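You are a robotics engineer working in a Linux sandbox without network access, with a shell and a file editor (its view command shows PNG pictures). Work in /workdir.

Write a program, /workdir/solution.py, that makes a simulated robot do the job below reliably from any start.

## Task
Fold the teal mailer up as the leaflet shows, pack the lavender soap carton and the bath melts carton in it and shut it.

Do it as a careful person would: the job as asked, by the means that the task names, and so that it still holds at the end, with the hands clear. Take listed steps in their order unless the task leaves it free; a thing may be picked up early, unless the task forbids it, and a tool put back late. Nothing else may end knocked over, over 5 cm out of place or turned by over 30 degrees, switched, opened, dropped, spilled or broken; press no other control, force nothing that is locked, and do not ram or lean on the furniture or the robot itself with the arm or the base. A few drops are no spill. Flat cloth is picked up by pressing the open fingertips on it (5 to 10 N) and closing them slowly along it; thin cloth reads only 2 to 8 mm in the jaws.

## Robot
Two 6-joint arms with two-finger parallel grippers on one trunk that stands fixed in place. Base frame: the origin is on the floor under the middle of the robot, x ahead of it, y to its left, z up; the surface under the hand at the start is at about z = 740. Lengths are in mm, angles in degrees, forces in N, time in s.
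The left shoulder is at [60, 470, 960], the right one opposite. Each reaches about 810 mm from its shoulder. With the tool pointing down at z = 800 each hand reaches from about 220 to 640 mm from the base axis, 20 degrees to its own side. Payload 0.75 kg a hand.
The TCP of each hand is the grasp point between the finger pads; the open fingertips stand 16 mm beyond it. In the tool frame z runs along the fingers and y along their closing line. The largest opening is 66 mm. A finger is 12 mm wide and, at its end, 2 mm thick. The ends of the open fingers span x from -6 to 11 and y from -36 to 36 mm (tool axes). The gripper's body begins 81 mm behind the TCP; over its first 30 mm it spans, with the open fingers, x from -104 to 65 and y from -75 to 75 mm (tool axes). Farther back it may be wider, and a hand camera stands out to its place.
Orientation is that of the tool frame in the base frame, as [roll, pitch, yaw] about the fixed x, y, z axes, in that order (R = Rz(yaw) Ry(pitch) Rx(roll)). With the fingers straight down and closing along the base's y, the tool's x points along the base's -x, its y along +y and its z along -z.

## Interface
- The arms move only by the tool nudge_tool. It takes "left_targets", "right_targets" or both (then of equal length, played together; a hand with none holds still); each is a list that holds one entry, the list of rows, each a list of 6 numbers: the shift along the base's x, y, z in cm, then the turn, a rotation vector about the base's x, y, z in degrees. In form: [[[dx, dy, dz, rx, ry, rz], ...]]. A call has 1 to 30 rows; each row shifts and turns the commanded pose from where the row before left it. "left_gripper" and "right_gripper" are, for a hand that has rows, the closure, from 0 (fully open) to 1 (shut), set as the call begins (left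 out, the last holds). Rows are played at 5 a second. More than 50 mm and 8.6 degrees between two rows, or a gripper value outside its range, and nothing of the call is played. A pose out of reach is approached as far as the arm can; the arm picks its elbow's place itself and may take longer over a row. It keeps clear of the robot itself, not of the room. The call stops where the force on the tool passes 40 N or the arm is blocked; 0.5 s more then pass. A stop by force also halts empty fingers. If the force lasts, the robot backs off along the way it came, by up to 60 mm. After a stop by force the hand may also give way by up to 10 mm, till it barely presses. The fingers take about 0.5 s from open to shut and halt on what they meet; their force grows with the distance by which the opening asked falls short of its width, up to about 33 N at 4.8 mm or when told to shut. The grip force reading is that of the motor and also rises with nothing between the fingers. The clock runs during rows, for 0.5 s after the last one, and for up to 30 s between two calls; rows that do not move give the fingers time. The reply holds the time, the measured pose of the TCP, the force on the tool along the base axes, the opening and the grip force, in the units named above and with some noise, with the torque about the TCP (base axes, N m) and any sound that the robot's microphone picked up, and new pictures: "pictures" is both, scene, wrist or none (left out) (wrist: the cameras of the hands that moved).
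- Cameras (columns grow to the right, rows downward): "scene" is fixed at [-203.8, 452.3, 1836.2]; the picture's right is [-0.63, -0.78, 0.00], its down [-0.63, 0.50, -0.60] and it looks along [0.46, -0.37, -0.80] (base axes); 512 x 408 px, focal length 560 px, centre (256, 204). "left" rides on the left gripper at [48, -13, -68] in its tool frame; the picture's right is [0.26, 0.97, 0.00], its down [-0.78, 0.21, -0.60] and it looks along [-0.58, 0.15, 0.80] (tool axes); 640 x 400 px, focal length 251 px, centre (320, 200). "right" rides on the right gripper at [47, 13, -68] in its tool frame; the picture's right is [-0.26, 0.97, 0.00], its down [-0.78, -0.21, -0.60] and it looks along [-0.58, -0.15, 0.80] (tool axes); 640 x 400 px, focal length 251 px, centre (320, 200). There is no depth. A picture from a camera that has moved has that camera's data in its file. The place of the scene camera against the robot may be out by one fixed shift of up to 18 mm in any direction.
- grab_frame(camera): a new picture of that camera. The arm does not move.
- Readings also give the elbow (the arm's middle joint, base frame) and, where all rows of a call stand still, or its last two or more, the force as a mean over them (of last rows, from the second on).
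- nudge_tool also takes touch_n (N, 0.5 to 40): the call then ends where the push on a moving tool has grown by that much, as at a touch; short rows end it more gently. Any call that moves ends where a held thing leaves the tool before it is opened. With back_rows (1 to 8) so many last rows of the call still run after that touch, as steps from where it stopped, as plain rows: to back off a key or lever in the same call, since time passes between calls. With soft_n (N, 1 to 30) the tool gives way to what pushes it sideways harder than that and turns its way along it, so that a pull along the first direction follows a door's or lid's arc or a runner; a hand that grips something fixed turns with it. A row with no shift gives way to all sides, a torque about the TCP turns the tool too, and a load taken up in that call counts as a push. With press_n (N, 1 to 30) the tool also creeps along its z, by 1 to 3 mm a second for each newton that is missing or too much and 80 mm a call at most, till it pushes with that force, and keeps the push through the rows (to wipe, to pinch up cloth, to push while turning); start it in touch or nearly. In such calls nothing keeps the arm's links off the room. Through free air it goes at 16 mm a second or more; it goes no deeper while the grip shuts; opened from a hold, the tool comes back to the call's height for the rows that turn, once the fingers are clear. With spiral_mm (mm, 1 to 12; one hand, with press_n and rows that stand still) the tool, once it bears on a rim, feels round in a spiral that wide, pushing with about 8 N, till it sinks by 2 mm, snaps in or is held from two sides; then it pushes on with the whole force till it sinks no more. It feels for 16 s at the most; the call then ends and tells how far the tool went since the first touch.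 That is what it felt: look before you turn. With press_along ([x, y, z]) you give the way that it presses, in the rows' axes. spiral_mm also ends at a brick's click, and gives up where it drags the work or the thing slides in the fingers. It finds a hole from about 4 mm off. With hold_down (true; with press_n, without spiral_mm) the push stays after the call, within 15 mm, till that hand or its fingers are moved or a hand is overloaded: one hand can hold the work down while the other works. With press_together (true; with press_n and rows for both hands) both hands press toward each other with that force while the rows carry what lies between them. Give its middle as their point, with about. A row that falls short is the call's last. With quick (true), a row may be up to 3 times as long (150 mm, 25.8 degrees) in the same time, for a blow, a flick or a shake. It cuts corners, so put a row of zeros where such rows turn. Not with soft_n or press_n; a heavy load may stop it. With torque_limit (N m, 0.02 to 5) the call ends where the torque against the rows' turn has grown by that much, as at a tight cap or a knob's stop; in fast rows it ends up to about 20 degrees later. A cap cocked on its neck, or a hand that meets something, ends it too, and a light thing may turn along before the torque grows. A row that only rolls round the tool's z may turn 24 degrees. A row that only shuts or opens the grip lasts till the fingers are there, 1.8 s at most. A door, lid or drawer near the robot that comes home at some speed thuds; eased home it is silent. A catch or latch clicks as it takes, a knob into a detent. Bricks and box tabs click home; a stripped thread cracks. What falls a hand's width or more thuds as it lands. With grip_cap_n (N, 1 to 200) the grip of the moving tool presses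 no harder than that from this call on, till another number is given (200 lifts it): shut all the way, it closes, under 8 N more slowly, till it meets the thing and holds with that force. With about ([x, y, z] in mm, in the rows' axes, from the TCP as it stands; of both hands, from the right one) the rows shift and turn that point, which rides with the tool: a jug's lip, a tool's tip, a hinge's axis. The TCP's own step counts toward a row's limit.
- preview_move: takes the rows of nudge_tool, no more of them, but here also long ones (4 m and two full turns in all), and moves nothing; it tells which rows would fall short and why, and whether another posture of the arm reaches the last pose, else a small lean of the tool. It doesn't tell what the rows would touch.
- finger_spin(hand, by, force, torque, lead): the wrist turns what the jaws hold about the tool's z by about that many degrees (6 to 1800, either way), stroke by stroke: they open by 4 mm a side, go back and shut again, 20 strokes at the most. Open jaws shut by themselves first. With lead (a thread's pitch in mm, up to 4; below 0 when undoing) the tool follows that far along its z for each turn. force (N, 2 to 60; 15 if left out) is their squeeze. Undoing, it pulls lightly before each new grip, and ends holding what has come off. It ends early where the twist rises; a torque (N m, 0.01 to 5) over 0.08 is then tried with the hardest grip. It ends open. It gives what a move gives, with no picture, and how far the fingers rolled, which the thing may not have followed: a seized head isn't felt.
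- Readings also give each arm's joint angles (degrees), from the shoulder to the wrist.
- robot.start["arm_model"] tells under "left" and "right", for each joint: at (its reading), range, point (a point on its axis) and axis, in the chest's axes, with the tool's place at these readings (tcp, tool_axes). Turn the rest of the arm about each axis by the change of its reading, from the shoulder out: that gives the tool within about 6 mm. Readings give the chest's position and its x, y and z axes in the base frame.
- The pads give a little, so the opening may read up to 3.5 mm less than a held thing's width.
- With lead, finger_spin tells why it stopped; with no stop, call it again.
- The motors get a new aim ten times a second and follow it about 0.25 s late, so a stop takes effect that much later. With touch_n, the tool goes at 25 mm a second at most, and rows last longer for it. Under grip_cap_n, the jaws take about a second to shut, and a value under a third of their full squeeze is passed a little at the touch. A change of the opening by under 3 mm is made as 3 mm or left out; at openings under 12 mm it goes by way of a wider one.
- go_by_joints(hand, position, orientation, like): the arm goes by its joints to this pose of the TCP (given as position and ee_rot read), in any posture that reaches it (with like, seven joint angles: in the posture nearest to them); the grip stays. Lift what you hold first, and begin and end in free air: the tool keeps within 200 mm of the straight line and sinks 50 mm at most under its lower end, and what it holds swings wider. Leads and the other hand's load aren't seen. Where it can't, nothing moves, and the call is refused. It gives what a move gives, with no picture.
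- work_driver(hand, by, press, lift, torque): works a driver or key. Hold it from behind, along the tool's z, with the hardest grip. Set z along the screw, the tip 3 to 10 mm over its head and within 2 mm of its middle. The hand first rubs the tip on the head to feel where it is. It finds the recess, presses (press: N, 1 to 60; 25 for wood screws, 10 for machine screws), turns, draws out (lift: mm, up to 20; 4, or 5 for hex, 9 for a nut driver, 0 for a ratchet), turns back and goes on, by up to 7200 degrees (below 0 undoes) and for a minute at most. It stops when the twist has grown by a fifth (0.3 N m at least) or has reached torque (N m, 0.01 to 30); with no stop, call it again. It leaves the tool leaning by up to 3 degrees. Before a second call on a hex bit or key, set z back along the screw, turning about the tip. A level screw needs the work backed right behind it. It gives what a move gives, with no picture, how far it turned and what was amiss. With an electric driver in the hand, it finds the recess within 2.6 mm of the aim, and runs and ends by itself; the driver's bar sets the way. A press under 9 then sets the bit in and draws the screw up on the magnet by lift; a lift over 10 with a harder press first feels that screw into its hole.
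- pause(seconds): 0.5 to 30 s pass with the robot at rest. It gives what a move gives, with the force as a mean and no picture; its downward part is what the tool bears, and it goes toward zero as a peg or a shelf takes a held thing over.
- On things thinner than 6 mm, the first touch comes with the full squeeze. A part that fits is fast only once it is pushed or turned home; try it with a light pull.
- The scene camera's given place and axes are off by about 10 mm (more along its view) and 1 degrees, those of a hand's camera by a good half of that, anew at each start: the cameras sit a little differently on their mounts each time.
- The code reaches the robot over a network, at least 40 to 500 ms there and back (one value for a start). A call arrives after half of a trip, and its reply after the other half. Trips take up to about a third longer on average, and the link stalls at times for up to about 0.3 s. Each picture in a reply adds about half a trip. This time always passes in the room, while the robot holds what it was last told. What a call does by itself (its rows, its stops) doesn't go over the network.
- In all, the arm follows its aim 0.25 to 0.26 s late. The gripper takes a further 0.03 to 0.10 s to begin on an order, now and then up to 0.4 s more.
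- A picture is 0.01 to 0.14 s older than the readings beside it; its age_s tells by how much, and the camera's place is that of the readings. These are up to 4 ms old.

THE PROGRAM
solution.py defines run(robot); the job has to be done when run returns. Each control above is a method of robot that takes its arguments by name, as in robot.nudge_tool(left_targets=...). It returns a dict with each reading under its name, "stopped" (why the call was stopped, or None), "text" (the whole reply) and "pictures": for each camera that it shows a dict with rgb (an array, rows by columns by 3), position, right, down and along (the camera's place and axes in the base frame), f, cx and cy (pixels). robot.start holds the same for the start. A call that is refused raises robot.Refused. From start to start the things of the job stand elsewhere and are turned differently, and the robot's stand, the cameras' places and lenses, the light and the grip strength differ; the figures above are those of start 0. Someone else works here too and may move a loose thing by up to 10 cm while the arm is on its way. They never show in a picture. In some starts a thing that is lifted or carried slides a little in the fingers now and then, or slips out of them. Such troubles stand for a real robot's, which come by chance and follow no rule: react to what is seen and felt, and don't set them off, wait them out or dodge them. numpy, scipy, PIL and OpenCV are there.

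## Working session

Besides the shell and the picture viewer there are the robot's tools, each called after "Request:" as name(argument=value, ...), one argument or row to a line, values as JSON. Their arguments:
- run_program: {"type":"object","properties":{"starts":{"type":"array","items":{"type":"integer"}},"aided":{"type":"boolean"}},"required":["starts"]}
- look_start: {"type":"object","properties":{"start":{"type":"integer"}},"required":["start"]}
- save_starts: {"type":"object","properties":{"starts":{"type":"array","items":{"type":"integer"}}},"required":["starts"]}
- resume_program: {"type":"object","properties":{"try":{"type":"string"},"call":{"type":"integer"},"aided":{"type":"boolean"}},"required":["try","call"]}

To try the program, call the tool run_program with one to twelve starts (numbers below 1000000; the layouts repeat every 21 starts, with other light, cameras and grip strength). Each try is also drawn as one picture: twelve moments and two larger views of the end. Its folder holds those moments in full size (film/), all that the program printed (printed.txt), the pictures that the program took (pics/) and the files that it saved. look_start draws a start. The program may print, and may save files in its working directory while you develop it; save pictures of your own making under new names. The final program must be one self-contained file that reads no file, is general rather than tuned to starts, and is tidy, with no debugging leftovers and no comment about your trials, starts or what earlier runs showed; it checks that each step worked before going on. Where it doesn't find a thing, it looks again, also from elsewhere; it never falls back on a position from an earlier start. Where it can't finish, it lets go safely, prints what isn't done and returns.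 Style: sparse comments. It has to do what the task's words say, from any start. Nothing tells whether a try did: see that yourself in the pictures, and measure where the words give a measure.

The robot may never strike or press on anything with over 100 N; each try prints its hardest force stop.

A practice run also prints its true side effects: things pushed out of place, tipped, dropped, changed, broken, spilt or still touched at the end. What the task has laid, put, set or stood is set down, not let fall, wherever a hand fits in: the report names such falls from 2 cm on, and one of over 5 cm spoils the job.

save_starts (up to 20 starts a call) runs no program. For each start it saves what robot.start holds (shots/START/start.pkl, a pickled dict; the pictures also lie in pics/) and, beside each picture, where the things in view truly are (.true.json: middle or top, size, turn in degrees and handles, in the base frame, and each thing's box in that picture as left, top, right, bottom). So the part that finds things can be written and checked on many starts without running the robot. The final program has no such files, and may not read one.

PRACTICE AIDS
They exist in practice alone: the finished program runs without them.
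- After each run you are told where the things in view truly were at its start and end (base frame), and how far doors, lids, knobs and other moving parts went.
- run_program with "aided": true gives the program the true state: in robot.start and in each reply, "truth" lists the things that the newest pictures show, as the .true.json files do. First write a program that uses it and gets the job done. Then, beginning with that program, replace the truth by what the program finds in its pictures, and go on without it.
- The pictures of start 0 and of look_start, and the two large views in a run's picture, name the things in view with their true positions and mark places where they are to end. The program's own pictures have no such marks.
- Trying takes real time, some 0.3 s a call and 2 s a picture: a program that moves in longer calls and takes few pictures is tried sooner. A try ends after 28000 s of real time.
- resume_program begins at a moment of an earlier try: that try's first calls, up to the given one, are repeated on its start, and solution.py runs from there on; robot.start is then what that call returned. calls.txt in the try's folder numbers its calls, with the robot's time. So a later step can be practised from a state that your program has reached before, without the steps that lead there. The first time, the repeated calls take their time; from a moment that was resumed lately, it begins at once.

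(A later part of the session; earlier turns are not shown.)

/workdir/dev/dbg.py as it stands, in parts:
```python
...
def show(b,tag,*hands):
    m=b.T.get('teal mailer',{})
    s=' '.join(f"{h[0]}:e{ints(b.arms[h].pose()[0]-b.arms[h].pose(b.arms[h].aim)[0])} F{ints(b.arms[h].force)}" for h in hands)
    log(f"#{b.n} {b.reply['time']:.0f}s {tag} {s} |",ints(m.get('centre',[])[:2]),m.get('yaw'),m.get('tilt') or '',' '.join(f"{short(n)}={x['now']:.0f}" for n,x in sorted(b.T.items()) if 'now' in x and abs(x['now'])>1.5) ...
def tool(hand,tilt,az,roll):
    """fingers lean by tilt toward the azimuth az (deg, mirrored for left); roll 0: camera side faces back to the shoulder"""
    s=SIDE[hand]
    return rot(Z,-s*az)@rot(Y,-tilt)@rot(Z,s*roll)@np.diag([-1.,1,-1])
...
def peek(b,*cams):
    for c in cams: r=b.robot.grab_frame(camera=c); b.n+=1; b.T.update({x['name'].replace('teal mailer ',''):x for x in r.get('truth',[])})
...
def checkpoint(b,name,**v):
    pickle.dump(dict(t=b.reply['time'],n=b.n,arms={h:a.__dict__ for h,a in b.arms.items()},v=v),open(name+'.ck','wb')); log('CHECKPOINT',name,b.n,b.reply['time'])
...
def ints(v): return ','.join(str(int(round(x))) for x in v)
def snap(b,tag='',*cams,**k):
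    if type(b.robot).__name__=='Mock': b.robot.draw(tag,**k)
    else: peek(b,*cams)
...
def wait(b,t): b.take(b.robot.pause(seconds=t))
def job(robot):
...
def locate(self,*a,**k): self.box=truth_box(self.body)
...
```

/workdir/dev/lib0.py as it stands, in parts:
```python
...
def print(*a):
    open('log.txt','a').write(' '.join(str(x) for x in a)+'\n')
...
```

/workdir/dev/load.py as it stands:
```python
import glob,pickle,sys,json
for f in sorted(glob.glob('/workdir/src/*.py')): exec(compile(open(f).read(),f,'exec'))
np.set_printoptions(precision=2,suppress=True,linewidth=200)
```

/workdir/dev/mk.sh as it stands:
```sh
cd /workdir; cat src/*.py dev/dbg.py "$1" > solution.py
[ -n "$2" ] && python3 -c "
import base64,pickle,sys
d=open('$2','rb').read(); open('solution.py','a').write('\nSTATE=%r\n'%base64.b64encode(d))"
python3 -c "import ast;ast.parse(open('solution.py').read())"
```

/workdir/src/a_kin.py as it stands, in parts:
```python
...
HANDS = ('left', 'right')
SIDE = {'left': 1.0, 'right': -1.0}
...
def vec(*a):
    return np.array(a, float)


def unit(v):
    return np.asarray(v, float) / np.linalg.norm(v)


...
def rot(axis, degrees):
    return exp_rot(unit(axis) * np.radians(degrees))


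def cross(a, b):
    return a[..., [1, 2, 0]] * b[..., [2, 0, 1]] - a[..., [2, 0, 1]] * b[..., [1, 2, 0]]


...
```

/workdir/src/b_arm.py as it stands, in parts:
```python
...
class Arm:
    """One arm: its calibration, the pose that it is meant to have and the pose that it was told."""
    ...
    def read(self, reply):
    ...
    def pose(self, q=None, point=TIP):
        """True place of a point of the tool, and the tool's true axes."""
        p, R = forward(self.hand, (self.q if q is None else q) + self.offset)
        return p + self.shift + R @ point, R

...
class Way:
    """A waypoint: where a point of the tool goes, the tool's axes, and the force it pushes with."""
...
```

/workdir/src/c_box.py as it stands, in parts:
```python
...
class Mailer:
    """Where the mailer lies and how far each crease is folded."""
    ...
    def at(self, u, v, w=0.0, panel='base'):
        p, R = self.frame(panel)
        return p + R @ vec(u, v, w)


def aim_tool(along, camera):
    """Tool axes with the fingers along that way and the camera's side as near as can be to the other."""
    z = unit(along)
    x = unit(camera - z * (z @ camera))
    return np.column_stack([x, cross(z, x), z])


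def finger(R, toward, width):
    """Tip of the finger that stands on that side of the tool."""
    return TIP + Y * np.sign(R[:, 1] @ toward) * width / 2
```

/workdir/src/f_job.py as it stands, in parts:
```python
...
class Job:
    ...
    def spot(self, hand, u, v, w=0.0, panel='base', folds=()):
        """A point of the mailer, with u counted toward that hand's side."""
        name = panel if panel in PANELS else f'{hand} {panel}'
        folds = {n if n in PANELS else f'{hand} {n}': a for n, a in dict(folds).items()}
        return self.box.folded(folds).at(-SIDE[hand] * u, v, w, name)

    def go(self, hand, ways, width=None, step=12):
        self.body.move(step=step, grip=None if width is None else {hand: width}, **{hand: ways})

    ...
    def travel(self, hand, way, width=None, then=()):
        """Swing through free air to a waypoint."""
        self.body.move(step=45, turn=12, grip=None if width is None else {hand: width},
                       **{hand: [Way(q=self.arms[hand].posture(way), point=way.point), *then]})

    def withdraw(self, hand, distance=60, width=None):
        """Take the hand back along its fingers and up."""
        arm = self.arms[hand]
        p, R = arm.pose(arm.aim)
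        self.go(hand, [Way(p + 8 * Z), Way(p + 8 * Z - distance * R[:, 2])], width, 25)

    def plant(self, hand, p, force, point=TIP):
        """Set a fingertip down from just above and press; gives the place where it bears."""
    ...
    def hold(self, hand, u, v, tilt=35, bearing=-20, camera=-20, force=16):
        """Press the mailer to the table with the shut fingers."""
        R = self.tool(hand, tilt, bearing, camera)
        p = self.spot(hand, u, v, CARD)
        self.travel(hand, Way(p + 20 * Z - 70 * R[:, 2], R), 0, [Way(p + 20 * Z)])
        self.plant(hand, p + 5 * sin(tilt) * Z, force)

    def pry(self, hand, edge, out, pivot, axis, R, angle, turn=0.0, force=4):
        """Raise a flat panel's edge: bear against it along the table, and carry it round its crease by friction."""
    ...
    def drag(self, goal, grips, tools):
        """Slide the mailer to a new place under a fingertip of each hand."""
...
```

```bash
cd /workdir && cat dev/mock.py dev/flatfit.py dev/e11.py dev/last.sh dev/mont.py; ls runs/020_start15 runs/020_start15/pics; cat runs/020_start15/log.txt
```

```text
"""Offline stand-in (my own guess of the physics) for designing motions. usage: python3 dev/mock.py [x y yaw] ; runs solution.py"""
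import sys,os,pickle,copy,time,mujoco,numpy as np,cv2
from scipy.spatial import ConvexHull
exec(open('/workdir/dev/load.py').read())
def f(a): return ' '.join('%.6g'%x for x in np.ravel(a))
MESH=[];HULL={}
def geom(name,pts,attr):
    pts=np.array(pts,float); MESH.append(f'<mesh name="{name}" vertex="{f(pts/1000)}"/>'); HULL[name]=pts
    return f'<geom name="{name}" type="mesh" mesh="{name}" {attr}/>'
def boxp(x,y,z): return [(a,b,c) for a in x for b in y for c in z]
def build(x,y,yaw,cartons,mu=1.1,mut=.5):
    MESH.clear(); s=''; act=''; eq=''
    for h in HANDS:
        p,R,pts,axes,_=chain(h,np.zeros(6)); last=np.zeros(3); A=f'contype="{2 if h=="left" else 4}" conaffinity="{1+(4 if h=="left" else 2)}" friction="{mu}" mass="0"'
        for j in range(6):
            K=STIFFNESS[j]*57.3
            s+=f'<body name="{h}{j}" pos="{f((pts[j]-last)/1000)}" gravcomp="1"><inertial pos="0 0 0" mass=".4" diaginertia=".002 .002 .002"/><joint name="{h}{j}" axis="{f(axes[j])}" armature=".05" damping="{K*.08}" frictionloss="{STIFFNESS[j]*(PLAY[j]+3*PLAY_LOADED[j])}" solimpfriction=".99 .999 .001" solreffriction=".004 1"/>'
            act+=f'<position joint="{h}{j}" kp="{K}"/>'; last=pts[j]
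            if j in(1,2,3): s+=geom(f'{h[0]}_link{j}',[e+vec(a,b,c) for e in (np.zeros(3),pts[j+1]-pts[j]) for a,b,c in boxp((-22,22),(-35,35),(-22,22))],A)
        s+=f'<body name="{h}tool" pos="{f((p-last)/1000)}" xyaxes="{f(R[:,0])} {f(R[:,1])}" gravcomp="1">'
        s+=geom(h[0]+'_rail',boxp((-30,33),(-55,55),(-111,-81)),A)+geom(h[0]+'_motor',boxp((-30,30),(-35,35),(-200,-111)),A)+geom(h[0]+'_bracket',boxp((-104,-30),(-23,23),(-140,-81)),A)
        s+=geom(h[0]+'_cam',boxp((33,65),np.array((-25,25))-13*SIDE[h],(-111,-66)),A)
        for g,n in((1,'p'),(-1,'m')):
            s+=f'<body name="{h}f{n}" gravcomp="1"><inertial pos="0 0 0" mass=".08" diaginertia="1e-4 1e-4 1e-4"/><joint name="{h}f{n}" type="slide" axis="0 {g} 0" damping="80" armature=".5"/>'
            s+=geom(f'{h[0]}_tip{n}',boxp((-1,9),(0,2*g),(16,))+boxp((-6,14),(.5*g,6.5*g),(1,)),A)
            s+=geom(f'{h[0]}_finger{n}',boxp((-6,14),(.5*g,6.5*g),(1,))+boxp((-23,29),(2.3*g,22*g),(-50,)),A)+geom(f'{h[0]}_carr{n}',boxp((-23,29),(3*g,25*g),(-50,))+boxp((-23,29),(3*g,42*g),(-81,-100)),A)+'</body>'
            act+=f'<position joint="{h}f{n}" kp="14000" forcerange="-33 33"/>'
        eq+=f'<joint joint1="{h}fp" joint2="{h}fm" solref=".004 1"/>'
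        s+='</body>'*7
    def panel(n,origin):
        parent,at,axis,out=PANELS[n]; o=f'<body name="{n}" pos="{f((at-origin)/1000)}">' if parent else f'<body name="base" pos="{x/1000} {y/1000} .7414" euler="0 0 {yaw}">'
        lim=140
        o+=f'<joint name="{n}" axis="{f(axis)}" range="-30 {lim}" damping=".002" armature="2e-5" solreflimit=".004 1" solimplimit=".99 .999 .001"/>' if parent else '<freejoint/>'
        o+=geom(n,[vec(u,v,w)-at for u,v in out for w in(0,CARD)],f'density="180" friction="{mut}"')
        return o+''.join(panel(c,at) for c in PANELS if PANELS[c][0]==n)+'</body>'
    s+=panel('base',None)
    for n,(cx,cy,cyaw,size) in cartons.items():
        s+=f'<body name="{n}" pos="{cx/1000} {cy/1000} {.74+size[2]/2000}" euler="0 0 {cyaw}"><freejoint/>'+geom(n,boxp(*[(-d/2,d/2) for d in size]),f'mass=".05" friction="{mut}"')+'</body>'
    HULL['table']=np.array(boxp((100,900),(-700,700),(739,740)))
    s+=f'<geom name="table" type="plane" size="2 2 1" pos="0 0 .74" friction="{mut}"/><body name="deck">'+geom('deck',boxp((-100,185),(-400,400),(825,845)),'')+'</body>'
    ex=''.join(f'<exclude body1="{h} outer" body2="{h} inner"/><exclude body1="base" body2="{h} inner"/>' for h in HANDS)
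    for h in HANDS: eq+=''.join(f'<joint name="{h} {n}" joint1="{h} {n}" polycoef="1.5708 0 0 0 0" active="false" solref=".02 1"/>' for n in('outer','top','inner'))
    return mujoco.MjModel.from_xml_string(f'<mujoco><option timestep=".001" integrator="implicitfast" cone="elliptic" impratio="10"/><default><geom solref=".004 1" solimp=".97 .995 .001"/></default><asset>{"".join(MESH)}</asset><worldbody>{s}</worldbody><contact>{ex}</contact><equality>{eq}</equality><actuator>{act}</actuator></mujoco>')
LONG={'front':'front wall','back':'back wall','lid':'lid','tuck':'tuck flap'}
for h in HANDS: LONG.update({f'{h} outer':f'{h} outer wall',f'{h} top':f'{h} wall top',f'{h} inner':f'{h} inner wall',f'{h} front ear':f'{h} front ear',f'{h} back ear':f'{h} back ear',f'{h} wing':f'{h} lid wing'})
class Mock:
    class Refused(Exception): pass
    mock=True
    def __init__(s,x=348,y=19,yaw=-96,cartons={},stiff=1,**k):
        s.m=m=build(x,y,yaw,cartons,**k); s.d=d=mujoco.MjData(m); s.cartons=cartons
        s.qa={h:[m.joint(f'{h}{j}').qposadr[0] for j in range(6)] for h in HANDS}; s.names=list(LONG); s.ha=np.array([m.joint(n).qposadr[0] for n in s.names]); s.hj=[m.joint(n).id for n in s.names]
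        s.k=stiff*1e-3*np.array([np.ptp(PANELS[n][3]@np.abs(PANELS[n][2][:2])) for n in s.names]); s.rest=np.zeros(len(s.k)); s.most=s.rest.copy()
        s.cmd={};s.q={};s.lag={};s.w={};s.wl={};s.cap={};s.frames=[];s.seen={}
        for h in HANDS:
            q=vec(41,12,88,0,80,41); s.q[h]=q; s.lag[h]=q.copy(); s.cmd[h]=forward(h,q); d.qpos[s.qa[h]]=np.radians(q); s.w[h]=s.wl[h]=66.
            for n in 'pm': d.qpos[m.joint(f'{h}f{n}').qposadr[0]]=.033
        s.spin(.3); s.start=s.reply()
    def set_folds(s,folds,rest=None):
        for n,a in folds.items():
            i=s.names.index(n); s.d.qpos[s.ha[i]]=np.radians(a); s.rest[i]=(rest or {}).get(n,a); s.most[i]=s.rest[i]/.6
        s.spin(.5); s.start=s.reply()
    def force(s,h):
        i=8*HANDS.index(h); J=jacobian(h,np.degrees(s.d.qpos[s.qa[h]]))[2].copy(); J[:3]/=1000
        d=s.d; t=d.qfrc_constraint.copy(); k=d.efc_type==1; t[d.efc_id[k]]-=.8*d.efc_force[k]
        return np.linalg.solve(J@J.T+1e-6*np.eye(6),J@t[i:i+6])
    def spin(s,T,goal=None):
        m,d=s.m,s.d; n=int(round(T/.02)); q0=dict(s.q); ft=np.zeros(6)
        for k in range(n):
            for i,h in enumerate(HANDS):
                if goal and h in goal: s.q[h]=q0[h]+(goal[h]-q0[h])*(k+1)/n
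                s.lag[h]+=(s.q[h]-s.lag[h])*.02/.12
                if k%5==0: w=weight_torque(h,s.lag[h]); s.cap[h]=SAG*w; m.dof_frictionloss[8*i:8*i+6]=STIFFNESS*(PLAY+PLAY_LOADED*np.abs(w))
                d.ctrl[8*i:8*i+6]=np.radians(s.lag[h]+s.cap[h]); s.wl[h]+=np.clip(s.w[h]-s.wl[h],-2.6,2.6); d.ctrl[8*i+6:8*i+8]=(s.wl[h]-(2 if s.wl[h]<.1 else 0))/2000
            a=np.degrees(d.qpos[s.ha]); s.most=np.maximum(s.most,a)
            s.rest=np.maximum(s.rest,.52*(a-9)); s.rest+=np.maximum(np.minimum(.6*a,a-8)-s.rest,0)*.02/3.5; s.rest=np.minimum(s.rest,a+10+.4*s.most)
            m.qpos_spring[s.ha]=np.radians(s.rest); m.jnt_stiffness[s.hj]=s.k*(.95+.0035*s.most)/np.radians(np.maximum(9,s.most-.52*(s.most-9)))
            mujoco.mj_step(m,d,20)
            for h in HANDS:
                e=[m.equality(f'{h} {x}').id for x in('outer','top','inner')]
                if not d.eq_active[e[0]]:
                    b=d.body(f'{h} inner'); t=d.body('base').xmat.reshape(3,3).T@(b.xpos+b.xmat.reshape(3,3)@vec(-.0635*SIDE[h],0,0)-d.body('base').xpos)*1000
                    if abs(t[0])>84.5 and t[2]<1.5 and abs(a[s.names.index(h+' outer')]-90)<8: d.eq_active[e]=1; s.sound='click'
            if k%3==0:
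                for c in range(d.ncon):
                    g=[m.geom(x).name for x in d.contact[c].geom]
                    if any(x[1]=='_' for x in g) or 'deck' in g:
                        mujoco.mj_contactForce(m,d,c,ft); key='~'.join(sorted(g,key=lambda x:x[1]!='_')); s.seen[key]=max(s.seen.get(key,0),np.linalg.norm(ft[:3]))
            if goal and k%3==0 and max(np.linalg.norm(s.force(h)[:3]) for h in goal)>40: return 'force'
    def reply(s,stopped=None):
        d=s.d; r=dict(time=round(d.time,1),stopped=stopped,text=(stopped or '')+getattr(s,'sound','') or 'time',pictures={}); s.sound=''
        for h in HANDS:
            q=np.degrees(d.qpos[s.qa[h]]); p,R=forward(h,q); F=s.force(h)
            r.update({h+'_position':p,h+'_ee_rot':Rotation.from_matrix(R).as_euler('xyz',degrees=True),h+'_joint angles':np.insert(q,2,0),h+'_force':F[:3],h+'_torque':F[3:],h+'_gripper_width':round(2000*d.joint(h+'fp').qpos[0],1),h+'_grip_force':0})
        def item(n,name): b=d.body(n); R=b.xmat.reshape(3,3); return dict(name=name,centre=list(b.xpos*1000),yaw=round(np.degrees(np.arctan2(R[1,0],R[0,0])),1),tilt=round(np.degrees(np.arccos(min(1,R[2,2])))))
        r['truth']=[item('base','teal mailer')]+[item(n,n) for n in s.cartons]+[dict(name='teal mailer '+LONG[n],now=np.degrees(d.qpos[a])) for n,a in zip(s.names,s.ha)]
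        return r
    def nudge_tool(s,**k):
        rows={h:k[h+'_targets'][0] for h in HANDS if h+'_targets' in k}; stop=None
        for h in rows:
            if h+'_gripper' in k: s.w[h]=66*(1-k[h+'_gripper'])
        for i in range(len(next(iter(rows.values())))):
            goal={}
            for h in rows:
                x=np.array(rows[h][i]); p,R=s.cmd[h]; s.cmd[h]=p+x[:3]*10,exp_rot(np.radians(x[3:]))@R; goal[h]=inverse(h,*s.cmd[h],s.q[h])[0]
            stop=s.spin(.2,goal)
            if stop:
                for h in rows: s.q[h]=np.degrees(s.d.qpos[s.qa[h]]); s.cmd[h]=forward(h,s.q[h])
                break
        s.spin(.6); return s.reply(stop)
    def go_by_joints(s,hand,position,orientation,like):
        s.cmd[hand]=np.array(position),Rotation.from_euler('xyz',orientation,degrees=True).as_matrix()
        s.spin(1.5,{hand:inverse(hand,*s.cmd[hand],np.delete(np.array(like),2))[0]}); s.spin(.6); return s.reply()
    def pause(s,seconds): s.spin(seconds); return s.reply()
    def grab_frame(s,camera): return s.reply()
    def contacts(s):
        o=' '.join(f'{k}:{v:.0f}' for k,v in s.seen.items() if v>.3 and not ('_tip' in k and v>4 and ('base' in k or 'outer' in k))); s.seen={}; return o
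    def draw(s,tag='',az=200,el=30,sc=1.0):
        d=s.d; c=d.body('base').xpos*1000+60*Z; a,e=np.radians([az,el]); back=vec(np.cos(a)*np.cos(e),np.sin(a)*np.cos(e),np.sin(e)); r=unit(np.cross(Z,back)); up=np.cross(back,r)
        W,H=480,340; im=np.full((H,W,3),(200,215,220),'u1'); zb=np.full((H,W),-1e9); yy,xx=np.mgrid[:H,:W]
        for n,pts in HULL.items():
            if n in('table','deck') or 'link1' in n: continue
            b=d.body(s.m.geom(n).bodyid[0]); P=pts@b.xmat.reshape(3,3).T+b.xpos*1000-c; hull=ConvexHull(P); S=np.c_[W/2+sc*P@r,H/2-sc*P@up,P@back]
            col=vec(90,90,200) if n[:2]=='l_' else vec(200,110,90) if n[:2]=='r_' else vec(190,180,40) if n in PANELS else vec(40,200,230)
            for t,eqn in zip(hull.simplices,hull.equations):
                if eqn[:3]@back<.01: continue
                mk=np.zeros((H,W),'u1'); cv2.fillConvexPoly(mk,(S[t,:2]*16).astype('i4'),1,8,4); i=np.nonzero(mk)
                if not len(i[0]): continue
                z=np.clip(np.c_[i[1],i[0],np.ones(len(i[0]))]@np.linalg.lstsq(np.c_[S[t,:2],np.ones(3)],S[t,2],rcond=None)[0],S[t,2].min(),S[t,2].max()); ok=z>zb[i]; i=i[0][ok],i[1][ok]
                zb[i]=z[ok]; im[i]=col*(.65+.35*eqn[:3]@unit(vec(-.4,.5,.8)))
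        cv2.putText(im,tag,(4,14),0,.45,(0,0,0),1); s.frames.append(im)
    def save(s,cols=3):
        fr=s.frames+[s.frames[0]*0]*(-len(s.frames)%cols)
        cv2.imwrite('/workdir/tmp/m.png',np.vstack([np.hstack(fr[i:i+cols]) for i in range(0,len(fr),cols)]))
if __name__=='__main__':
    os.chdir('/workdir/tmp'); open('log.txt','w'); ns={'__name__':'sol'}; exec(compile(open('../solution.py').read(),'solution.py','exec'),ns)
    ns['CAL15']={h:([0.]*6,[0.]*3) for h in HANDS}
    R=Mock(**eval('dict(%s)'%' '.join(sys.argv[1:]))); t=time.time(); ns['run'](R)
    print(open('log.txt').read(),f'real {time.time()-t:.0f}s')
    if R.frames: R.save()
import sys,pickle,cv2; sys.path.insert(0,'/workdir/dev')
from kin import *
from scipy.ndimage import map_coordinates
np.set_printoptions(precision=1,suppress=True,linewidth=200)
HALF=np.array([(0,-109),(7.5,-112),(11,-119),(91,-119),(91,-117.5),(118,-115.2),(142,-101.8),(142,-62.5),(139,-59.5),(91,-59.5),(91,-57.3),(157,-57.3),(157,-53.2),(225,-50),(225,50),(157,53.2),(157,57.3),(91,57.3),(91,59.5),(139,59.5),(142,62.5),(142,101.8),(118,115.2),(91,117.5),(91,120),(82,120),(82,122.5),(91,124.2),(100,128),(108,133.5),(116,141),(128,156),(136,170),(136,203),(82,223),(82,229.5),(77,229.5),(76.5,265),(75,273),(71,279),(65,283.3),(57,285),(0,285)],float)
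def outline(H=None):
    H=HALF if H is None else H
    return np.vstack([H,(H*[-1,1])[-2:0:-1]])
def samples(poly,step=4,skip=()):
    P=[];N=[];I=[]
    for i,(a,b) in enumerate(zip(poly,np.roll(poly,-1,0))):
        L=np.linalg.norm(b-a); n=int(L/step)
        if L<7: continue
        for k in range(n):
            t=(k+.5)/n; P.append(a+(b-a)*t); N.append(np.array([b[1]-a[1],a[0]-b[0]])/L); I.append((i,t))
    return np.array(P),np.array(N),np.array(I)
def teal(rgb):
    f=cv2.GaussianBlur(rgb.astype('f4'),(0,0),0.7); return (np.minimum(f[...,1],f[...,2]+8)-f[...,0])/(f[...,1]+15),f
def proj(c,T,P):
    d=(P-T[0])@T[1]; return d[:,:2]/d[:,2:]*c['f']+[c['cx']-.5,c['cy']-.5],d[:,2]
def camT(c): return np.array(c['position'],float),Rot.from_matrix(np.array([c['right'],c['down'],c['along']]).T).as_matrix()
def fit(c,T,cen,yaw,H=None,ranges=(40,25,16,10,6,4,3,3),prior=1):
    P2,N2,I=samples(outline(H)); R=Rot.from_euler('z',yaw,degrees=True).as_matrix()
    gap=(abs(abs(P2[:,1])-57.5)<3)&(abs(P2[:,0])<146)
    P2,N2,I=P2[~gap],N2[~gap],I[~gap]
    P=np.c_[P2,P2[:,0]*0]@R.T+[cen[0],cen[1],742.8]; N=np.c_[N2,N2[:,0]*0]@R.T
    t,f=teal(c['rgb']); lum=f.sum(2)/3; hi=np.percentile(t[t>.15],60); T0=T
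    for rg in ranges:
        Q=P.copy(); Q[np.sum((T[0]-P)*N,1)>0,2]-=2.8
        x,z=proj(c,T,Q); tg=proj(c,T,Q+np.cross([0,0,1],N))[0]-x; tg/=np.linalg.norm(tg,axis=1)[:,None]; n=np.c_[tg[:,1],-tg[:,0]]
        n*=np.sign(np.sum(n*(proj(c,T,Q+N)[0]-x),1))[:,None]
        s=np.arange(-rg-4,rg+4.01,.5); X=x[:,None]+n[:,None]*s[None,:,None]
        pr=map_coordinates(t,[X[...,1],X[...,0]],order=1,cval=np.nan); lu=map_coordinates(lum,[X[...,1],X[...,0]],order=1,cval=np.nan); rd=map_coordinates(f[...,0],[X[...,1],X[...,0]],order=1,cval=np.nan)
        k=np.arange(8,len(s)-8)
        ok=(pr[:,k-8]>hi*.5)&(pr[:,k+6]<hi*.3)&(lu[:,k+8]>lu[:,k-8]*1.0)
        g=np.nan_to_num(rd[:,k+1]-rd[:,k-1])*ok/(1+(s[k]/rg)**2); j=g.argmax(1); good=(g.max(1)>5)&(z>10)
        a=np.arange(len(j)); jj=np.clip(j,1,len(k)-2); den=g[a,jj-1]-2*g[a,jj]+g[a,jj+1]; off=s[k][j]+np.clip(np.where(den<0,.25*(g[a,jj-1]-g[a,jj+1])/np.minimum(den,-1e-6),0),-.3,.3)
        tgt=x+n*off[:,None]
        for it in range(4):
            def res(d): return np.sum((proj(c,(T[0]+d[:3],Rot.from_rotvec(d[3:]/200).as_matrix()@T[1]),Q[good])[0]-tgt[good])*n[good],1)
            r=res(np.zeros(6)); J=np.array([(res(np.eye(6)[i]*.01)-r)/.01 for i in range(6)]).T
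            w=1/(1+(r/max(.7,rg/5))**2); d0=np.r_[T[0]-T0[0],200*Rot.from_matrix(T[1]@T0[1].T).as_rotvec()]; lam=prior*(rg/15)**2*.3
            Hh=J.T@(J*w[:,None]); d=-np.linalg.solve(Hh+lam*np.eye(6),J.T@(w*r)+lam*d0); T=(T[0]+d[:3],Rot.from_rotvec(d[3:]/200).as_matrix()@T[1])
    mm=np.sum((proj(c,T,Q+N)[0]-proj(c,T,Q)[0])*n,1)
    return T,dict(r=r,good=good,I=I[good],mm=mm[good],x=x,H=Hh,w=w,J=J)
def rect(c,T,cen,yaw,sc=2.5):
    u,v=np.meshgrid(np.arange(-260,260,1/sc),np.arange(310,-150,-1/sc))
    a=np.radians(yaw); P=np.stack([cen[0]+u*np.cos(a)-v*np.sin(a),cen[1]+u*np.sin(a)+v*np.cos(a),u*0+742.8],-1)
    x,z=proj(c,T,P.reshape(-1,3)); x=x.reshape(*u.shape,2).astype('f4'); x[z.reshape(u.shape)<0]=-9
    return cv2.remap(c['rgb'],x[...,0],x[...,1],cv2.INTER_CUBIC),z.reshape(u.shape)
if __name__=='__main__':
    out=[]
    for st,cen,yaw in((3,(303,68),-90),(15,(348,19),-96.4)):
        for h,r,cmd,ok in pickle.load(open(f'runs/006_start{st}/data.pkl','rb')):
            c=r['pictures'][h]; T0=camT(c); T,inf=fit(c,T0,cen,yaw)
            out.append((st,h,r,T,inf,cen,yaw))
            if 0: print(st,h,q6(r,h),T[0]-T0[0],np.degrees(Rot.from_matrix(T[1]@T0[1].T).as_rotvec()),inf['good'].sum(),round(np.median(abs(inf['r'])),2))
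    pickle.dump(out,open('tmp/fits.pkl','wb'))
def main(robot):
    b,v=restore(robot); peek(b,'scene')
    m=truth_box(b); U,V=m.U,m.V; a=b.arms['right']
    def R(t): return aim_tool(-U*np.sin(np.radians(t))-Z*np.cos(np.radians(t)),-V)
    def way(g,t,w,a1=90):
        p=m.folded({'right outer':a1,'right top':g/2,'right inner':g/2}).at(198,0,-1,'right inner')
        return Way(p,R(t),point=finger(R(t),Z-U,w))
    b.move(right=[Way(m.at(200,0,70)),way(20,60,56,50)],grip={'right':56},step=15); show(b,'start','right')
    b.move(right=[way(20,60,56,70),way(25,60,56,90),way(45,60,56),way(70,52,56),way(90,42,56)],step=10); show(b,'90','right')
    for g,t,w in((110,33,49),(130,24,40),(145,17,31),(158,11,23),(170,5,16),(180,0,8),(180,0,0)):
        wy=way(g,t,max(w,9.7)); b.move(right=wy,grip={'right':w},step=6); show(b,f'{g} w={a.width}','right')
        if g in(130,170): peek(b,'right','scene')
    peek(b,'right','scene')
    b.move(right=Way(),grip={'right':40}); show(b,'open','right')
    b.move(right=Way(m.at(100,0,110)),step=15); show(b,'up','right'); peek(b,'right','scene')
    checkpoint(b,'rolled')
cd /workdir; d=$(ls -d runs/* | tail -1); echo $d; cat $d/log.txt | tail -${1:-60}
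import sys,glob,os
from PIL import Image,ImageDraw
# usage: mont.py cols scale crop|- files...
cols=int(sys.argv[1]); sc=float(sys.argv[2]); crop=None if sys.argv[3]=='-' else tuple(map(int,sys.argv[3].split(',')))
ims=[]
for f in sys.argv[4:]:
    im=Image.open(f).convert('RGB')
    if crop and 'scene' in f: im=im.crop(crop)
    im=im.resize((int(im.width*sc),int(im.height*sc)),Image.LANCZOS); ImageDraw.Draw(im).text((3,3),os.path.basename(f)[:-4],fill=(255,0,0)); ims.append(im)
w=max(i.width for i in ims); h=max(i.height for i in ims)
W=Image.new('RGB',(w*cols,h*((len(ims)+cols-1)//cols)))
for k,im in enumerate(ims): W.paste(im,(k%cols*w,k//cols*h))
W.save('/workdir/tmp/m.png')
runs/020_start15:
calls.txt
film
film.png
log.txt
moves.pkl
pics
printed.txt
solution.py

runs/020_start15/pics:
033_scene.json
033_scene.png
-- 15 0 3
#30 54s pried r:e0,-1,-1 F0,-6,-1 | 316,3 -93.0  RIW=4 ROW=4 RWT=4 
55:13 57:13 58:13 60:13 63:14 65:14 68:15 71:15
-- 15 0 7
#44 80s pried r:e1,0,-1 F-1,-8,-2 | 316,3 -93.0  RIW=6 ROW=2 RWT=6 
81:16 82:17 84:17 86:18 88:18 91:19 94:19 97:19
-- 30 0 5
#58 106s pried r:e2,0,-1 F-1,-6,-2 | 316,4 -92.0  RIW=5 ROW=3 RWT=6 
108:14 109:15 111:16 113:16 115:17 118:18 120:18 124:18
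-- 2 0 5
#71 133s pried r:e-1,10,2 F0,0,-2 | 316,4 -92.0   
134:1
-- 15 28 5
  File "solution.py", line 478, in move     _move(self,*a,**k)   File "solution.py", line 234, in move     plan, rows, states = self.plan(paths, step, turn), {h: [] for h in paths}, []   File "solution.py", line 227, in plan     raise Failed(f'the {h} arm cannot reach {np.round(p0 + d * t)} ({error:.0f}, {q.round()})') <run_path>.Failed: the right arm cannot reach [ 308. -225.  744.] (5, [  52.   21.  140. -116.   17.  171.])
```

View /workdir/start0/pics/000_scene.png

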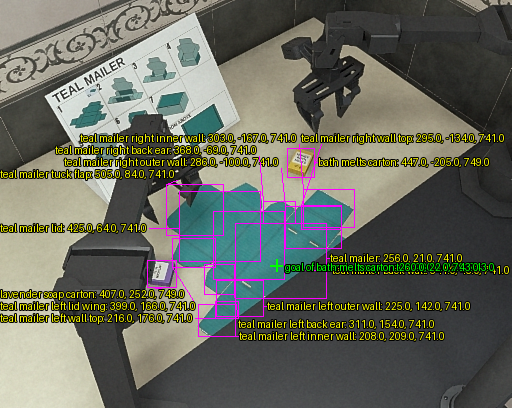

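```bash
cd /workdir && cat > dev/e14.py <<'E'
def main(robot):
    j,b=job(robot); h='right'; o='left'
    j.drag(Mailer(295,-20,-112),{'left':(-70,20),'right':(70,20)},{x:j.tool(x,30,0,0) for x in HANDS}); j.locate()
    j.hold(o,10,-12,48,8,90); show(b,'hold',o); j.locate()
    m=j.box; side=-SIDE[h]*m.U; out=unit(.35*side+.94*m.V); along=np.cross(out,Z)*np.sign(np.cross(out,Z)@side)
    R=aim_tool(-(Z+np.tan(np.radians(22))*out),along)
    checkpoint(b,'held')
    p,d,pt=j.pry(h,j.spot(h,101,216),out,m.at(0,56.3),m.U,R,36,.5,5); j.wait(1.5); show(b,'held',h); snap(b,'pried','right','scene',az=300)
    j.go(h,[Way(p+12*d,point=pt),Way(p+20*d+100*side,point=pt)],step=20); show(b,'off',h); j.locate()
    if j.box.folds['back']<3: return
    a0=j.box.folds['back']
    def way(a,u,w,t=70,lid=8): return Way(j.spot(h,u,262,w,'tuck',{'back':a,'lid':lid}),j.tool(h,t,0,-90))
    j.travel(h,way(a0+5,150,-8,55,0),0,[way(a0,100,-9,55,0),way(a0,66,-9,55,0)]); show(b,'under',h); snap(b,'under','right',az=300)
    for a,u,w in((30,58,-8),(50,56,-8),(75,55,-8),(95,55,-8)):
        j.go(h,way(a,u,w)); show(b,f'{a} {ints(j.arms[h].q)}',h)
        if a in(95,): snap(b,str(a),'right','scene',az=300)
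    j.go(h,[way(75,55,-8,70,4),way(45,55,-8,70,0),way(45,150,-15,70,0)],step=20); show(b,'rel',h)
    j.withdraw(o); j.locate(); j.hold(o,150,10,40,8,90); j.locate()
    def way(a,u,s,w,t,be): return Way(j.spot(h,u,56.3+s,w,'back',{'back':a}),j.tool(h,t,be,-90))
    j.go(h,[way(45,150,125,-25,75,15),way(45,75,125,-25,75,15)],step=25)
    for a,u,s,w,t,be in((80,55,120,-3,65,28),(105,40,115,-3,50,30),(120,30,110,-3,40,25),(138,25,110,-3,35,15)):
        j.go(h,way(a,u,s,w,t,be)); show(b,f'{a} {ints(j.arms[h].q)}',h)
    snap(b,'138','scene'); j.wait(7); show(b,'held',h); j.go(h,[way(110,40,115,-3,50,30),way(70,55,125,-3,65,28)],step=20); show(b,'rel',h); snap(b,'end','scene')
    checkpoint(b,'back')
E
sh dev/mk.sh dev/e14.py && python3 dev/mock.py
```

```text
#12 22s dragged l:e5,5,0 F0,9,11 r:e5,-2,0 F7,3,9 | 306,-18 -106.2   
#21 40s hold l:e0,0,0 F1,-1,18 | 307,-19 -106.2   
CHECKPOINT held 21 40.5
#25 53s pried r:e1,-1,-2 F6,-1,0 | 306,-19 -106.2  BW=29 L=8 RLW=2 r_tipm~table:18 r_tipm~right wing:7
#26 55s held r:e0,-1,-2 F3,2,0 | 306,-19 -106.2  BW=29 L=4 r_tipm~right wing:5
#27 57s off r:e0,0,0 F3,2,0 | 306,-19 -106.2  BW=11 
#28 61s under r:e-1,-4,-3 F-6,-4,2 | 306,-19 -105.7  BW=10 r_tipp~tuck:4
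#29 64s 30 18,38,103,105,53,-50 r:e1,-5,-4 F3,-1,-2 | 308,-18 -104.5  BW=31 L=6 r_tipp~tuck:4
#30 65s 50 23,26,113,107,49,-48 r:e2,-4,-5 F2,-1,-4 | 309,-18 -103.9  BW=51 L=8 TF=2 r_tipp~tuck:4
#31 68s 75 32,13,125,116,43,-50 r:e3,-3,-2 F4,1,-1 | 309,-17 -103.7  BW=75 L=9 TF=2 r_tipp~tuck:6 r_fingerp~tuck:1
#32 69s 95 42,7,134,131,38,-60 r:e9,-7,-3 F5,-1,-2 | 307,-18 -104.8  BW=75 LLW=-4 L=33 TF=6 r_tipp~tuck:1 r_fingerp~tuck:3 l_cam~left back ear:1 r_fingerm~tuck:1 r_tipm~tuck:6 l_cam~left wing:11
#33 73s rel r:e0,0,0 F3,1,-1 | 307,-18 -104.8  BW=37 L=13 l_cam~left wing:7 r_tipm~tuck:4 r_fingerm~tuck:3 r_fingerp~tuck:2
#42 89s 80 27,33,107,84,62,-33 r:e4,-3,-1 F4,0,-2 | 306,-17 -105.2 4 BW=68 LFE=2 LOW=2 LWT=2 L=22 r_fingerp~right wing:1 r_fingerp~lid:1 r_tipp~lid:1 r_tipm~lid:1
#43 91s 105 37,26,109,71,48,-9 r:e6,-4,1 F0,-3,0 | 305,-17 -105.5 1 BW=88 L=29 r_tipp~lid:2 r_tipm~lid:2
#44 92s 120 46,24,109,60,37,9 r:e5,-1,3 F2,-1,1 | 305,-17 -105.5  BW=102 L=33 r_tipp~lid:3 r_tipm~lid:3
#45 93s 138 54,23,113,56,24,19 r:e3,-1,2 F2,0,1 | 305,-17 -105.5  BW=120 L=34 r_tipp~lid:3 r_tipm~lid:3
#46 100s held r:e2,-1,2 F2,1,1 | 305,-17 -105.6  BW=122 L=32 r_tipp~lid:2 r_tipm~lid:2
#47 102s rel r:e0,0,0 F-3,-1,2 | 305,-17 -105.6  BW=70 L=19 r_tipp~lid:2 r_tipm~lid:2
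CHECKPOINT back 47 102.4
 real 31s
```

```bash
cd /workdir && sed -i 's/j.hold(o,10,-12,48,8,90)/j.hold(o,10,-30,48,0,90)/; s/(95,55,-8))/(90,55,-8))/; s/if a in(95,)/if a in(90,)/' dev/e14.py && sh dev/mk.sh dev/e14.py && python3 dev/mock.py
```

```text
#12 22s dragged l:e5,5,0 F0,9,11 r:e5,-2,0 F7,3,9 | 306,-18 -106.2   
#21 40s hold l:e0,0,0 F1,-1,18 | 307,-19 -106.1   
CHECKPOINT held 21 40.1
#25 53s pried r:e1,-1,-2 F8,0,1 | 306,-19 -106.2  BW=29 L=8 RLW=2 r_tipm~table:12 r_tipm~right wing:5
#26 54s held r:e-4,4,-2 F3,2,0 | 306,-19 -106.2  BW=2 L=-2 r_tipm~right wing:5
#27 57s off r:e0,0,0 F3,2,0 | 306,-19 -106.2  BW=11 
#28 61s under r:e0,-4,-3 F-6,-4,2 | 307,-19 -105.7  BW=10 r_tipp~tuck:3
#29 63s 30 18,38,103,105,53,-50 r:e1,-4,-4 F3,-1,-3 | 308,-18 -104.5  BW=31 L=6 r_tipp~tuck:4
#30 65s 50 23,26,113,107,49,-48 r:e1,-4,-5 F2,-1,-3 | 309,-17 -103.8  BW=51 L=7 TF=2 r_tipp~tuck:3
#31 67s 75 32,13,126,116,43,-50 r:e4,-4,-2 F3,-1,-2 | 310,-17 -103.3  BW=75 L=8 TF=2 r_tipp~tuck:5
#32 69s 90 40,8,132,126,39,-56 r:e4,-3,-2 F3,0,-2 | 310,-17 -103.3  BW=90 L=9 TF=2 r_tipp~tuck:3 r_tipm~tuck:4
#33 72s rel r:e0,0,0 F3,1,-1 | 310,-17 -103.3  BW=41 r_tipm~tuck:2 r_tipp~tuck:7 r_fingerp~tuck:5
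#42 88s 80 27,34,105,82,63,-31 r:e4,-3,-1 F4,0,-2 | 309,-16 -103.4 4 BW=76 LFE=2 LOW=2 LWT=3 L=4 r_fingerp~right wing:2 r_carrp~right wing:9 r_tipp~right wing:0 r_tipp~lid:1 r_fingerp~lid:1
#43 90s 105 37,27,107,69,49,-8 r:e7,-4,0 F2,-2,0 | 308,-15 -103.8 2 BW=99 LBE=-2 LFE=2 LOW=2 L=6 r_tipp~lid:2 r_fingerp~lid:1 r_tipm~lid:2
#44 91s 120 45,25,108,59,38,8 r:e6,-3,1 F3,0,1 | 307,-15 -104.0  BW=114 L=6 r_tipp~lid:2 r_tipm~lid:2
#45 92s 138 53,24,112,55,25,17 r:e5,-3,1 F3,0,1 | 307,-15 -104.2  BW=132 L=6 r_tipp~lid:3 r_tipm~lid:3
#46 99s held r:e4,-2,1 F3,1,0 | 306,-15 -104.5  BW=133 L=5 r_tipp~lid:2 r_tipm~lid:2
#47 101s rel r:e0,0,0 F-3,-1,1 | 306,-15 -104.5  BW=76 r_tipp~lid:2 r_tipm~lid:2
CHECKPOINT back 47 101.4
 real 30s
```

Request:
run_program(
  starts=[15],
  aided=true,
)

```text
start 15: the program ran to its end; ended at 64 s after 35 calls; force stops 0; side effects: gift box is still touched; picture: runs/021_start15/film.png
truly, at the start (base frame, mm): teal mailer middle [348.0, 19.0, 741.0], turned -96.0 degrees; lavender soap carton middle [535.0, 204.0, 749.0], turned 55.0 degrees; teal mailer inside top [352.0, 19.0, 743.0], turned -96.0 degrees; bath melts carton middle [442.0, -269.0, 749.0], turned -25.0 degrees; teal mailer right inner wall middle [327.0, -174.0, 741.0], turned to 0.0 degrees (shut 90.0, open 0.0); teal mailer right wall top middle [330.0, -140.0, 741.0], turned to 0.0 degrees (shut 90.0, open 0.0); teal mailer right outer wall middle [334.0, -105.0, 741.0], turned to -0.0 degrees (shut 90.0, open 0.0); teal mailer right front ear middle [249.0, -86.0, 741.0], turned to -0.0 degrees (shut 90.0, open 0.0); teal mailer right back ear middle [422.0, -105.0, 741.0], turned to 0.0 degrees (shut 90.0, open 0.0); teal mailer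 front wall middle [261.0, 29.0, 741.0], turned to 0.0 degrees (shut 90.0, open 0.0); teal mailer right lid wing middle [510.0, -105.0, 741.0], turned to 0.0 degrees (shut 90.0, open 0.0); teal mailer back wall middle [436.0, 9.0, 741.0], turned to -0.0 degrees (shut 90.0, open 0.0); teal mailer lid middle [521.0, 0.0, 741.0], turned to -0.0 degrees (shut 90.0, open 0.0); teal mailer left front ear middle [275.0, 143.0, 741.0], turned to -0.0 degrees (shut 90.0, open 0.0); teal mailer left outer wall middle [362.0, 143.0, 741.0], turned to -0.0 degrees (shut 90.0, open 0.0)
truly, at the end (base frame, mm): teal mailer middle [306.0, -20.0, 741.0], turned -106.0 degrees; lavender soap carton middle [535.0, 204.0, 749.0], turned 55.0 degrees; teal mailer inside top [310.0, -21.0, 743.0], turned -106.0 degrees; bath melts carton middle [442.0, -269.0, 749.0], turned -25.0 degrees; teal mailer front wall middle [222.0, 5.0, 742.0], turned to 0.4 degrees (shut 90.0, open 0.0); teal mailer back wall middle [391.0, -44.0, 742.0], turned to 0.3 degrees (shut 90.0, open 0.0); teal mailer right front ear middle [191.0, -106.0, 742.0], turned to 0.0 degrees (shut 90.0, open 0.0); teal mailer right outer wall middle [271.0, -140.0, 742.0], turned to 0.1 degrees (shut 90.0, open 0.0); teal mailer right lid wing middle [445.0, -170.0, 742.0], turned to 0.7 degrees (shut 90.0, open 0.0); teal mailer left inner wall middle [361.0, 167.0, 742.0], turned to -0.0 degrees (shut 90.0, open 0.0); teal mailer right back ear middle [357.0, -154.0, 742.0], turned to 0.0 degrees (shut 90.0, open 0.0); teal mailer right wall top middle [262.0, -173.0, 742.0], turned to -0.0 degrees (shut 90.0, open 0.0); teal mailer lid middle [474.0, -68.0, 742.0], turned to -0.4 degrees (shut 90.0, open 0.0);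 teal mailer right inner wall middle [252.0, -206.0, 742.0], turned to -0.0 degrees (shut 90.0, open 0.0); teal mailer left lid wing middle [504.0, 32.0, 742.0], turned to -0.1 degrees (shut 90.0, open 0.0); teal mailer tuck flap middle [553.0, -92.0, 742.0], turned to 1.0 degrees (shut 90.0, open 0.0)
truly, parts that move: teal mailer right inner wall turns from 90 (shut) to 0 (open) degrees: 0 at the start, 0 to 0 on the way, -0 at the end; teal mailer right wall top turns from 90 (shut) to 0 (open) degrees: 0 at the start, 0 to 0 on the way, -0 at the end; teal mailer right outer wall turns from 90 (shut) to 0 (open) degrees: -0 at the start, -0 to 0.1 on the way, 0.1 at the end; teal mailer right front ear turns from 90 (shut) to 0 (open) degrees: -0 at the start, -0 to -0 on the way, 0 at the end; teal mailer right back ear turns from 90 (shut) to 0 (open) degrees: 0 at the start, 0 to 0 on the way, 0 at the end; teal mailer front wall turns from 90 (shut) to 0 (open) degrees: 0 at the start, 0 to 0.4 on the way, 0.4 at the end; teal mailer right lid wing turns from 90 (shut) to 0 (open) degrees: 0 at the start, 0 to 0.7 on the way, 0.7 at the end; teal mailer back wall turns from 90 (shut) to 0 (open) degrees: -0 at the start, -0 to 0.3 on the way, 0.3 at the end
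```

```bash
cd /workdir && sh dev/last.sh
```

```text
runs/021_start15
#16 26s dragged l:e4,3,0 F0,7,11 r:e2,-2,0 F4,1,7 | 308,-19 -106.0   
#25 44s hold l:e0,0,0 F0,-1,17 | 307,-20 -106.0   
CHECKPOINT held 25 44.3
#31 59s pried r:e-12,10,-5 F4,2,-1 | 306,-20 -106.0   
#32 61s held r:e-12,9,-5 F4,2,-1 | 306,-20 -106.0   
#35 64s off r:e0,0,-1 F3,2,-1 | 306,-20 -106.0   
```

```bash
cd /workdir && ls runs/021_start15/pics; python3 dev/mont.py 2 1.3 - runs/021_start15/pics/03*.png; python3 - <<'E'
import pickle,numpy as np
exec(open('dev/load.py').read())
np.set_printoptions(precision=1,suppress=True,linewidth=200)
L=pickle.load(open('runs/021_start15/moves.pkl','rb'))
a=Arm('right'); a.offset,a.shift=np.array([0.9,-0.1,0,-2.9,-0.7,2.1]),np.array([-2.9,2.7,-0.3])
m=Mailer(306,-20,-106)
for d in L[-9:]:
    r=d['right']
    if r['moved']:
        pt=vec(4,-15,16); p,R=a.pose(r['q'],pt); pa=a.pose(r['aim'],pt)[0]
        print(m.R.T@(p-m.at(0,0)),m.R.T@(pa-m.at(0,0)),m.R.T@r['F'],r['q'],m.R.T@R[:,1])
E
```

```text
000_left.json
000_left.png
000_right.json
000_right.png
000_scene.json
000_scene.png
003_scene.json
003_scene.png
040_right.json
040_right.png
041_scene.json
041_scene.png
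[100.5 221.4  46.5] [102.1 220.7  45. ] [ 2.7 -2.8  0.9] [ 26.4  51.4  59.9  22.9  80.1 -34. ] [-0.3 -0.9  0.4]
[103.1 219.    6.2] [102.1 220.7   7. ] [ 1.4 -3.5  0.9] [ 26.4  55.1  61.   23.2  76.1 -35.3] [-0.3 -0.9  0.4]
[ 99.5 222.    8.6] [102.1 220.7   7. ] [ 3.1 -3.9  1.9] [ 26.4  55.1  60.4  23.5  75.9 -35.7] [-0.3 -0.9  0.4]
[103.1 220.8   6.6] [102.1 220.7   7. ] [0.5 1.2 1.1] [ 26.3  55.1  60.8  23.1  76.1 -35.5] [-0.3 -0.9  0.4]
[102.9 222.1   2. ] [102.1 220.7  -0. ] [ 3.2 -2.6 10.1] [ 26.3  55.5  60.9  23.   75.2 -35.8] [-0.3 -0.9  0.4]
[ 93.9 171.3  90. ] [100.4 185.7  95.3] [-3.3  3.5 -0.9] [ 36.1  33.2  83.3  11.9  61.2 -25. ] [-0.3 -0.9  0.1]
[207.5 200.5 105.6] [207.4 200.9 106.3] [-2.7  2.  -0.7] [ 23.9  20.4 101.8  12.1  55.9 -37. ] [-0.3 -0.9  0.1]Traceback (most recent call last):
  File "/workdir/dev/mont.py", line 7, in <module>
    im=Image.open(f).convert('RGB')
       ~~~~~~~~~~^^^
    fp = builtins.open(filename, "rb")
FileNotFoundError: [Errno 2] No such file or directory: 'runs/021_start15/pics/03*.png'
```

View /workdir/tmp/m.png

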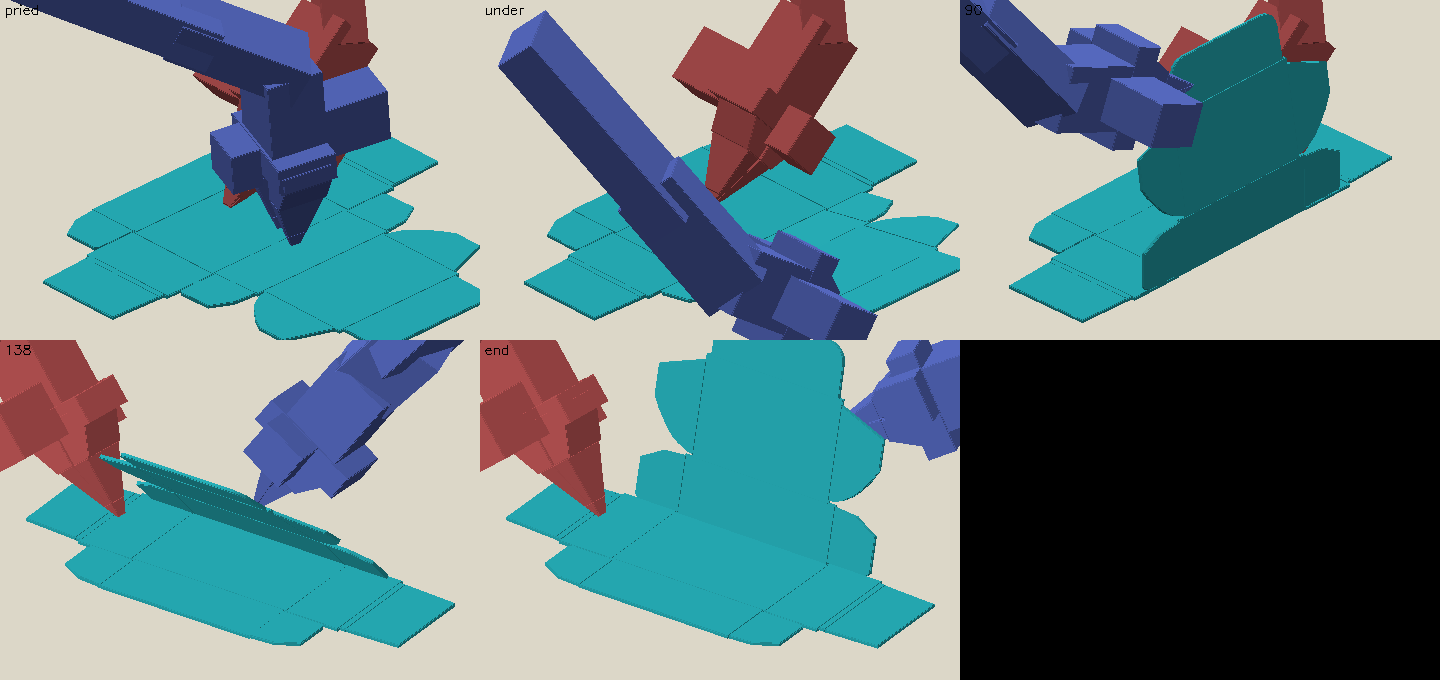

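```bash
cd /workdir && cat > dev/e15.py <<'E'
def main(robot):
    j,b=job(robot); h='right'; a=j.arms[h]
    m=j.box; side=-SIDE[h]*m.U; out=unit(.35*side+.94*m.V); along=np.cross(out,Z)*np.sign(np.cross(out,Z)@side)
    R=aim_tool(-(Z+np.tan(np.radians(22))*out),along); edge=j.spot(h,101,216)
    pt=finger(R,out,30)
    def sh(t):
        d=a.pose(point=pt)[0]-edge; show(b,f'{t} out {d@out:.1f} along {d@along:.1f} z {d[2]:.1f}',h)
    j.travel(h,Way(edge+4*out+45*Z,R,point=pt),30)
    at=j.plant(h,edge+4*out,5,pt); sh('planted'); peek(b,'right')
    e=edge+Z*(at-edge)[2]
    for k in (2,0,-2): j.go(h,Way(e+k*out,push=-3*out-5*Z,point=pt)); sh(f'k{k}')
    peek(b,'right')
    j.go(h,Way(push=-5*out-Z,point=pt)); sh('unload')
    e=e-out; pivot=m.at(0,56.3,(at-edge)[2])
    for an in (1,2,4,7,10,15,20,25,30):
        s=rot(m.U,an); j.go(h,Way(pivot+s@(e-pivot),rot(m.U,an/2)@R,-5*s@out,pt),step=8); sh(f'a{an}')
        if an==4: peek(b,'right')
        if an>=7 and b.T['back wall']['now']<1.5: break
E
sh dev/mk.sh dev/e15.py runs/021_start15/held.ck
```

```text
(no output)
```

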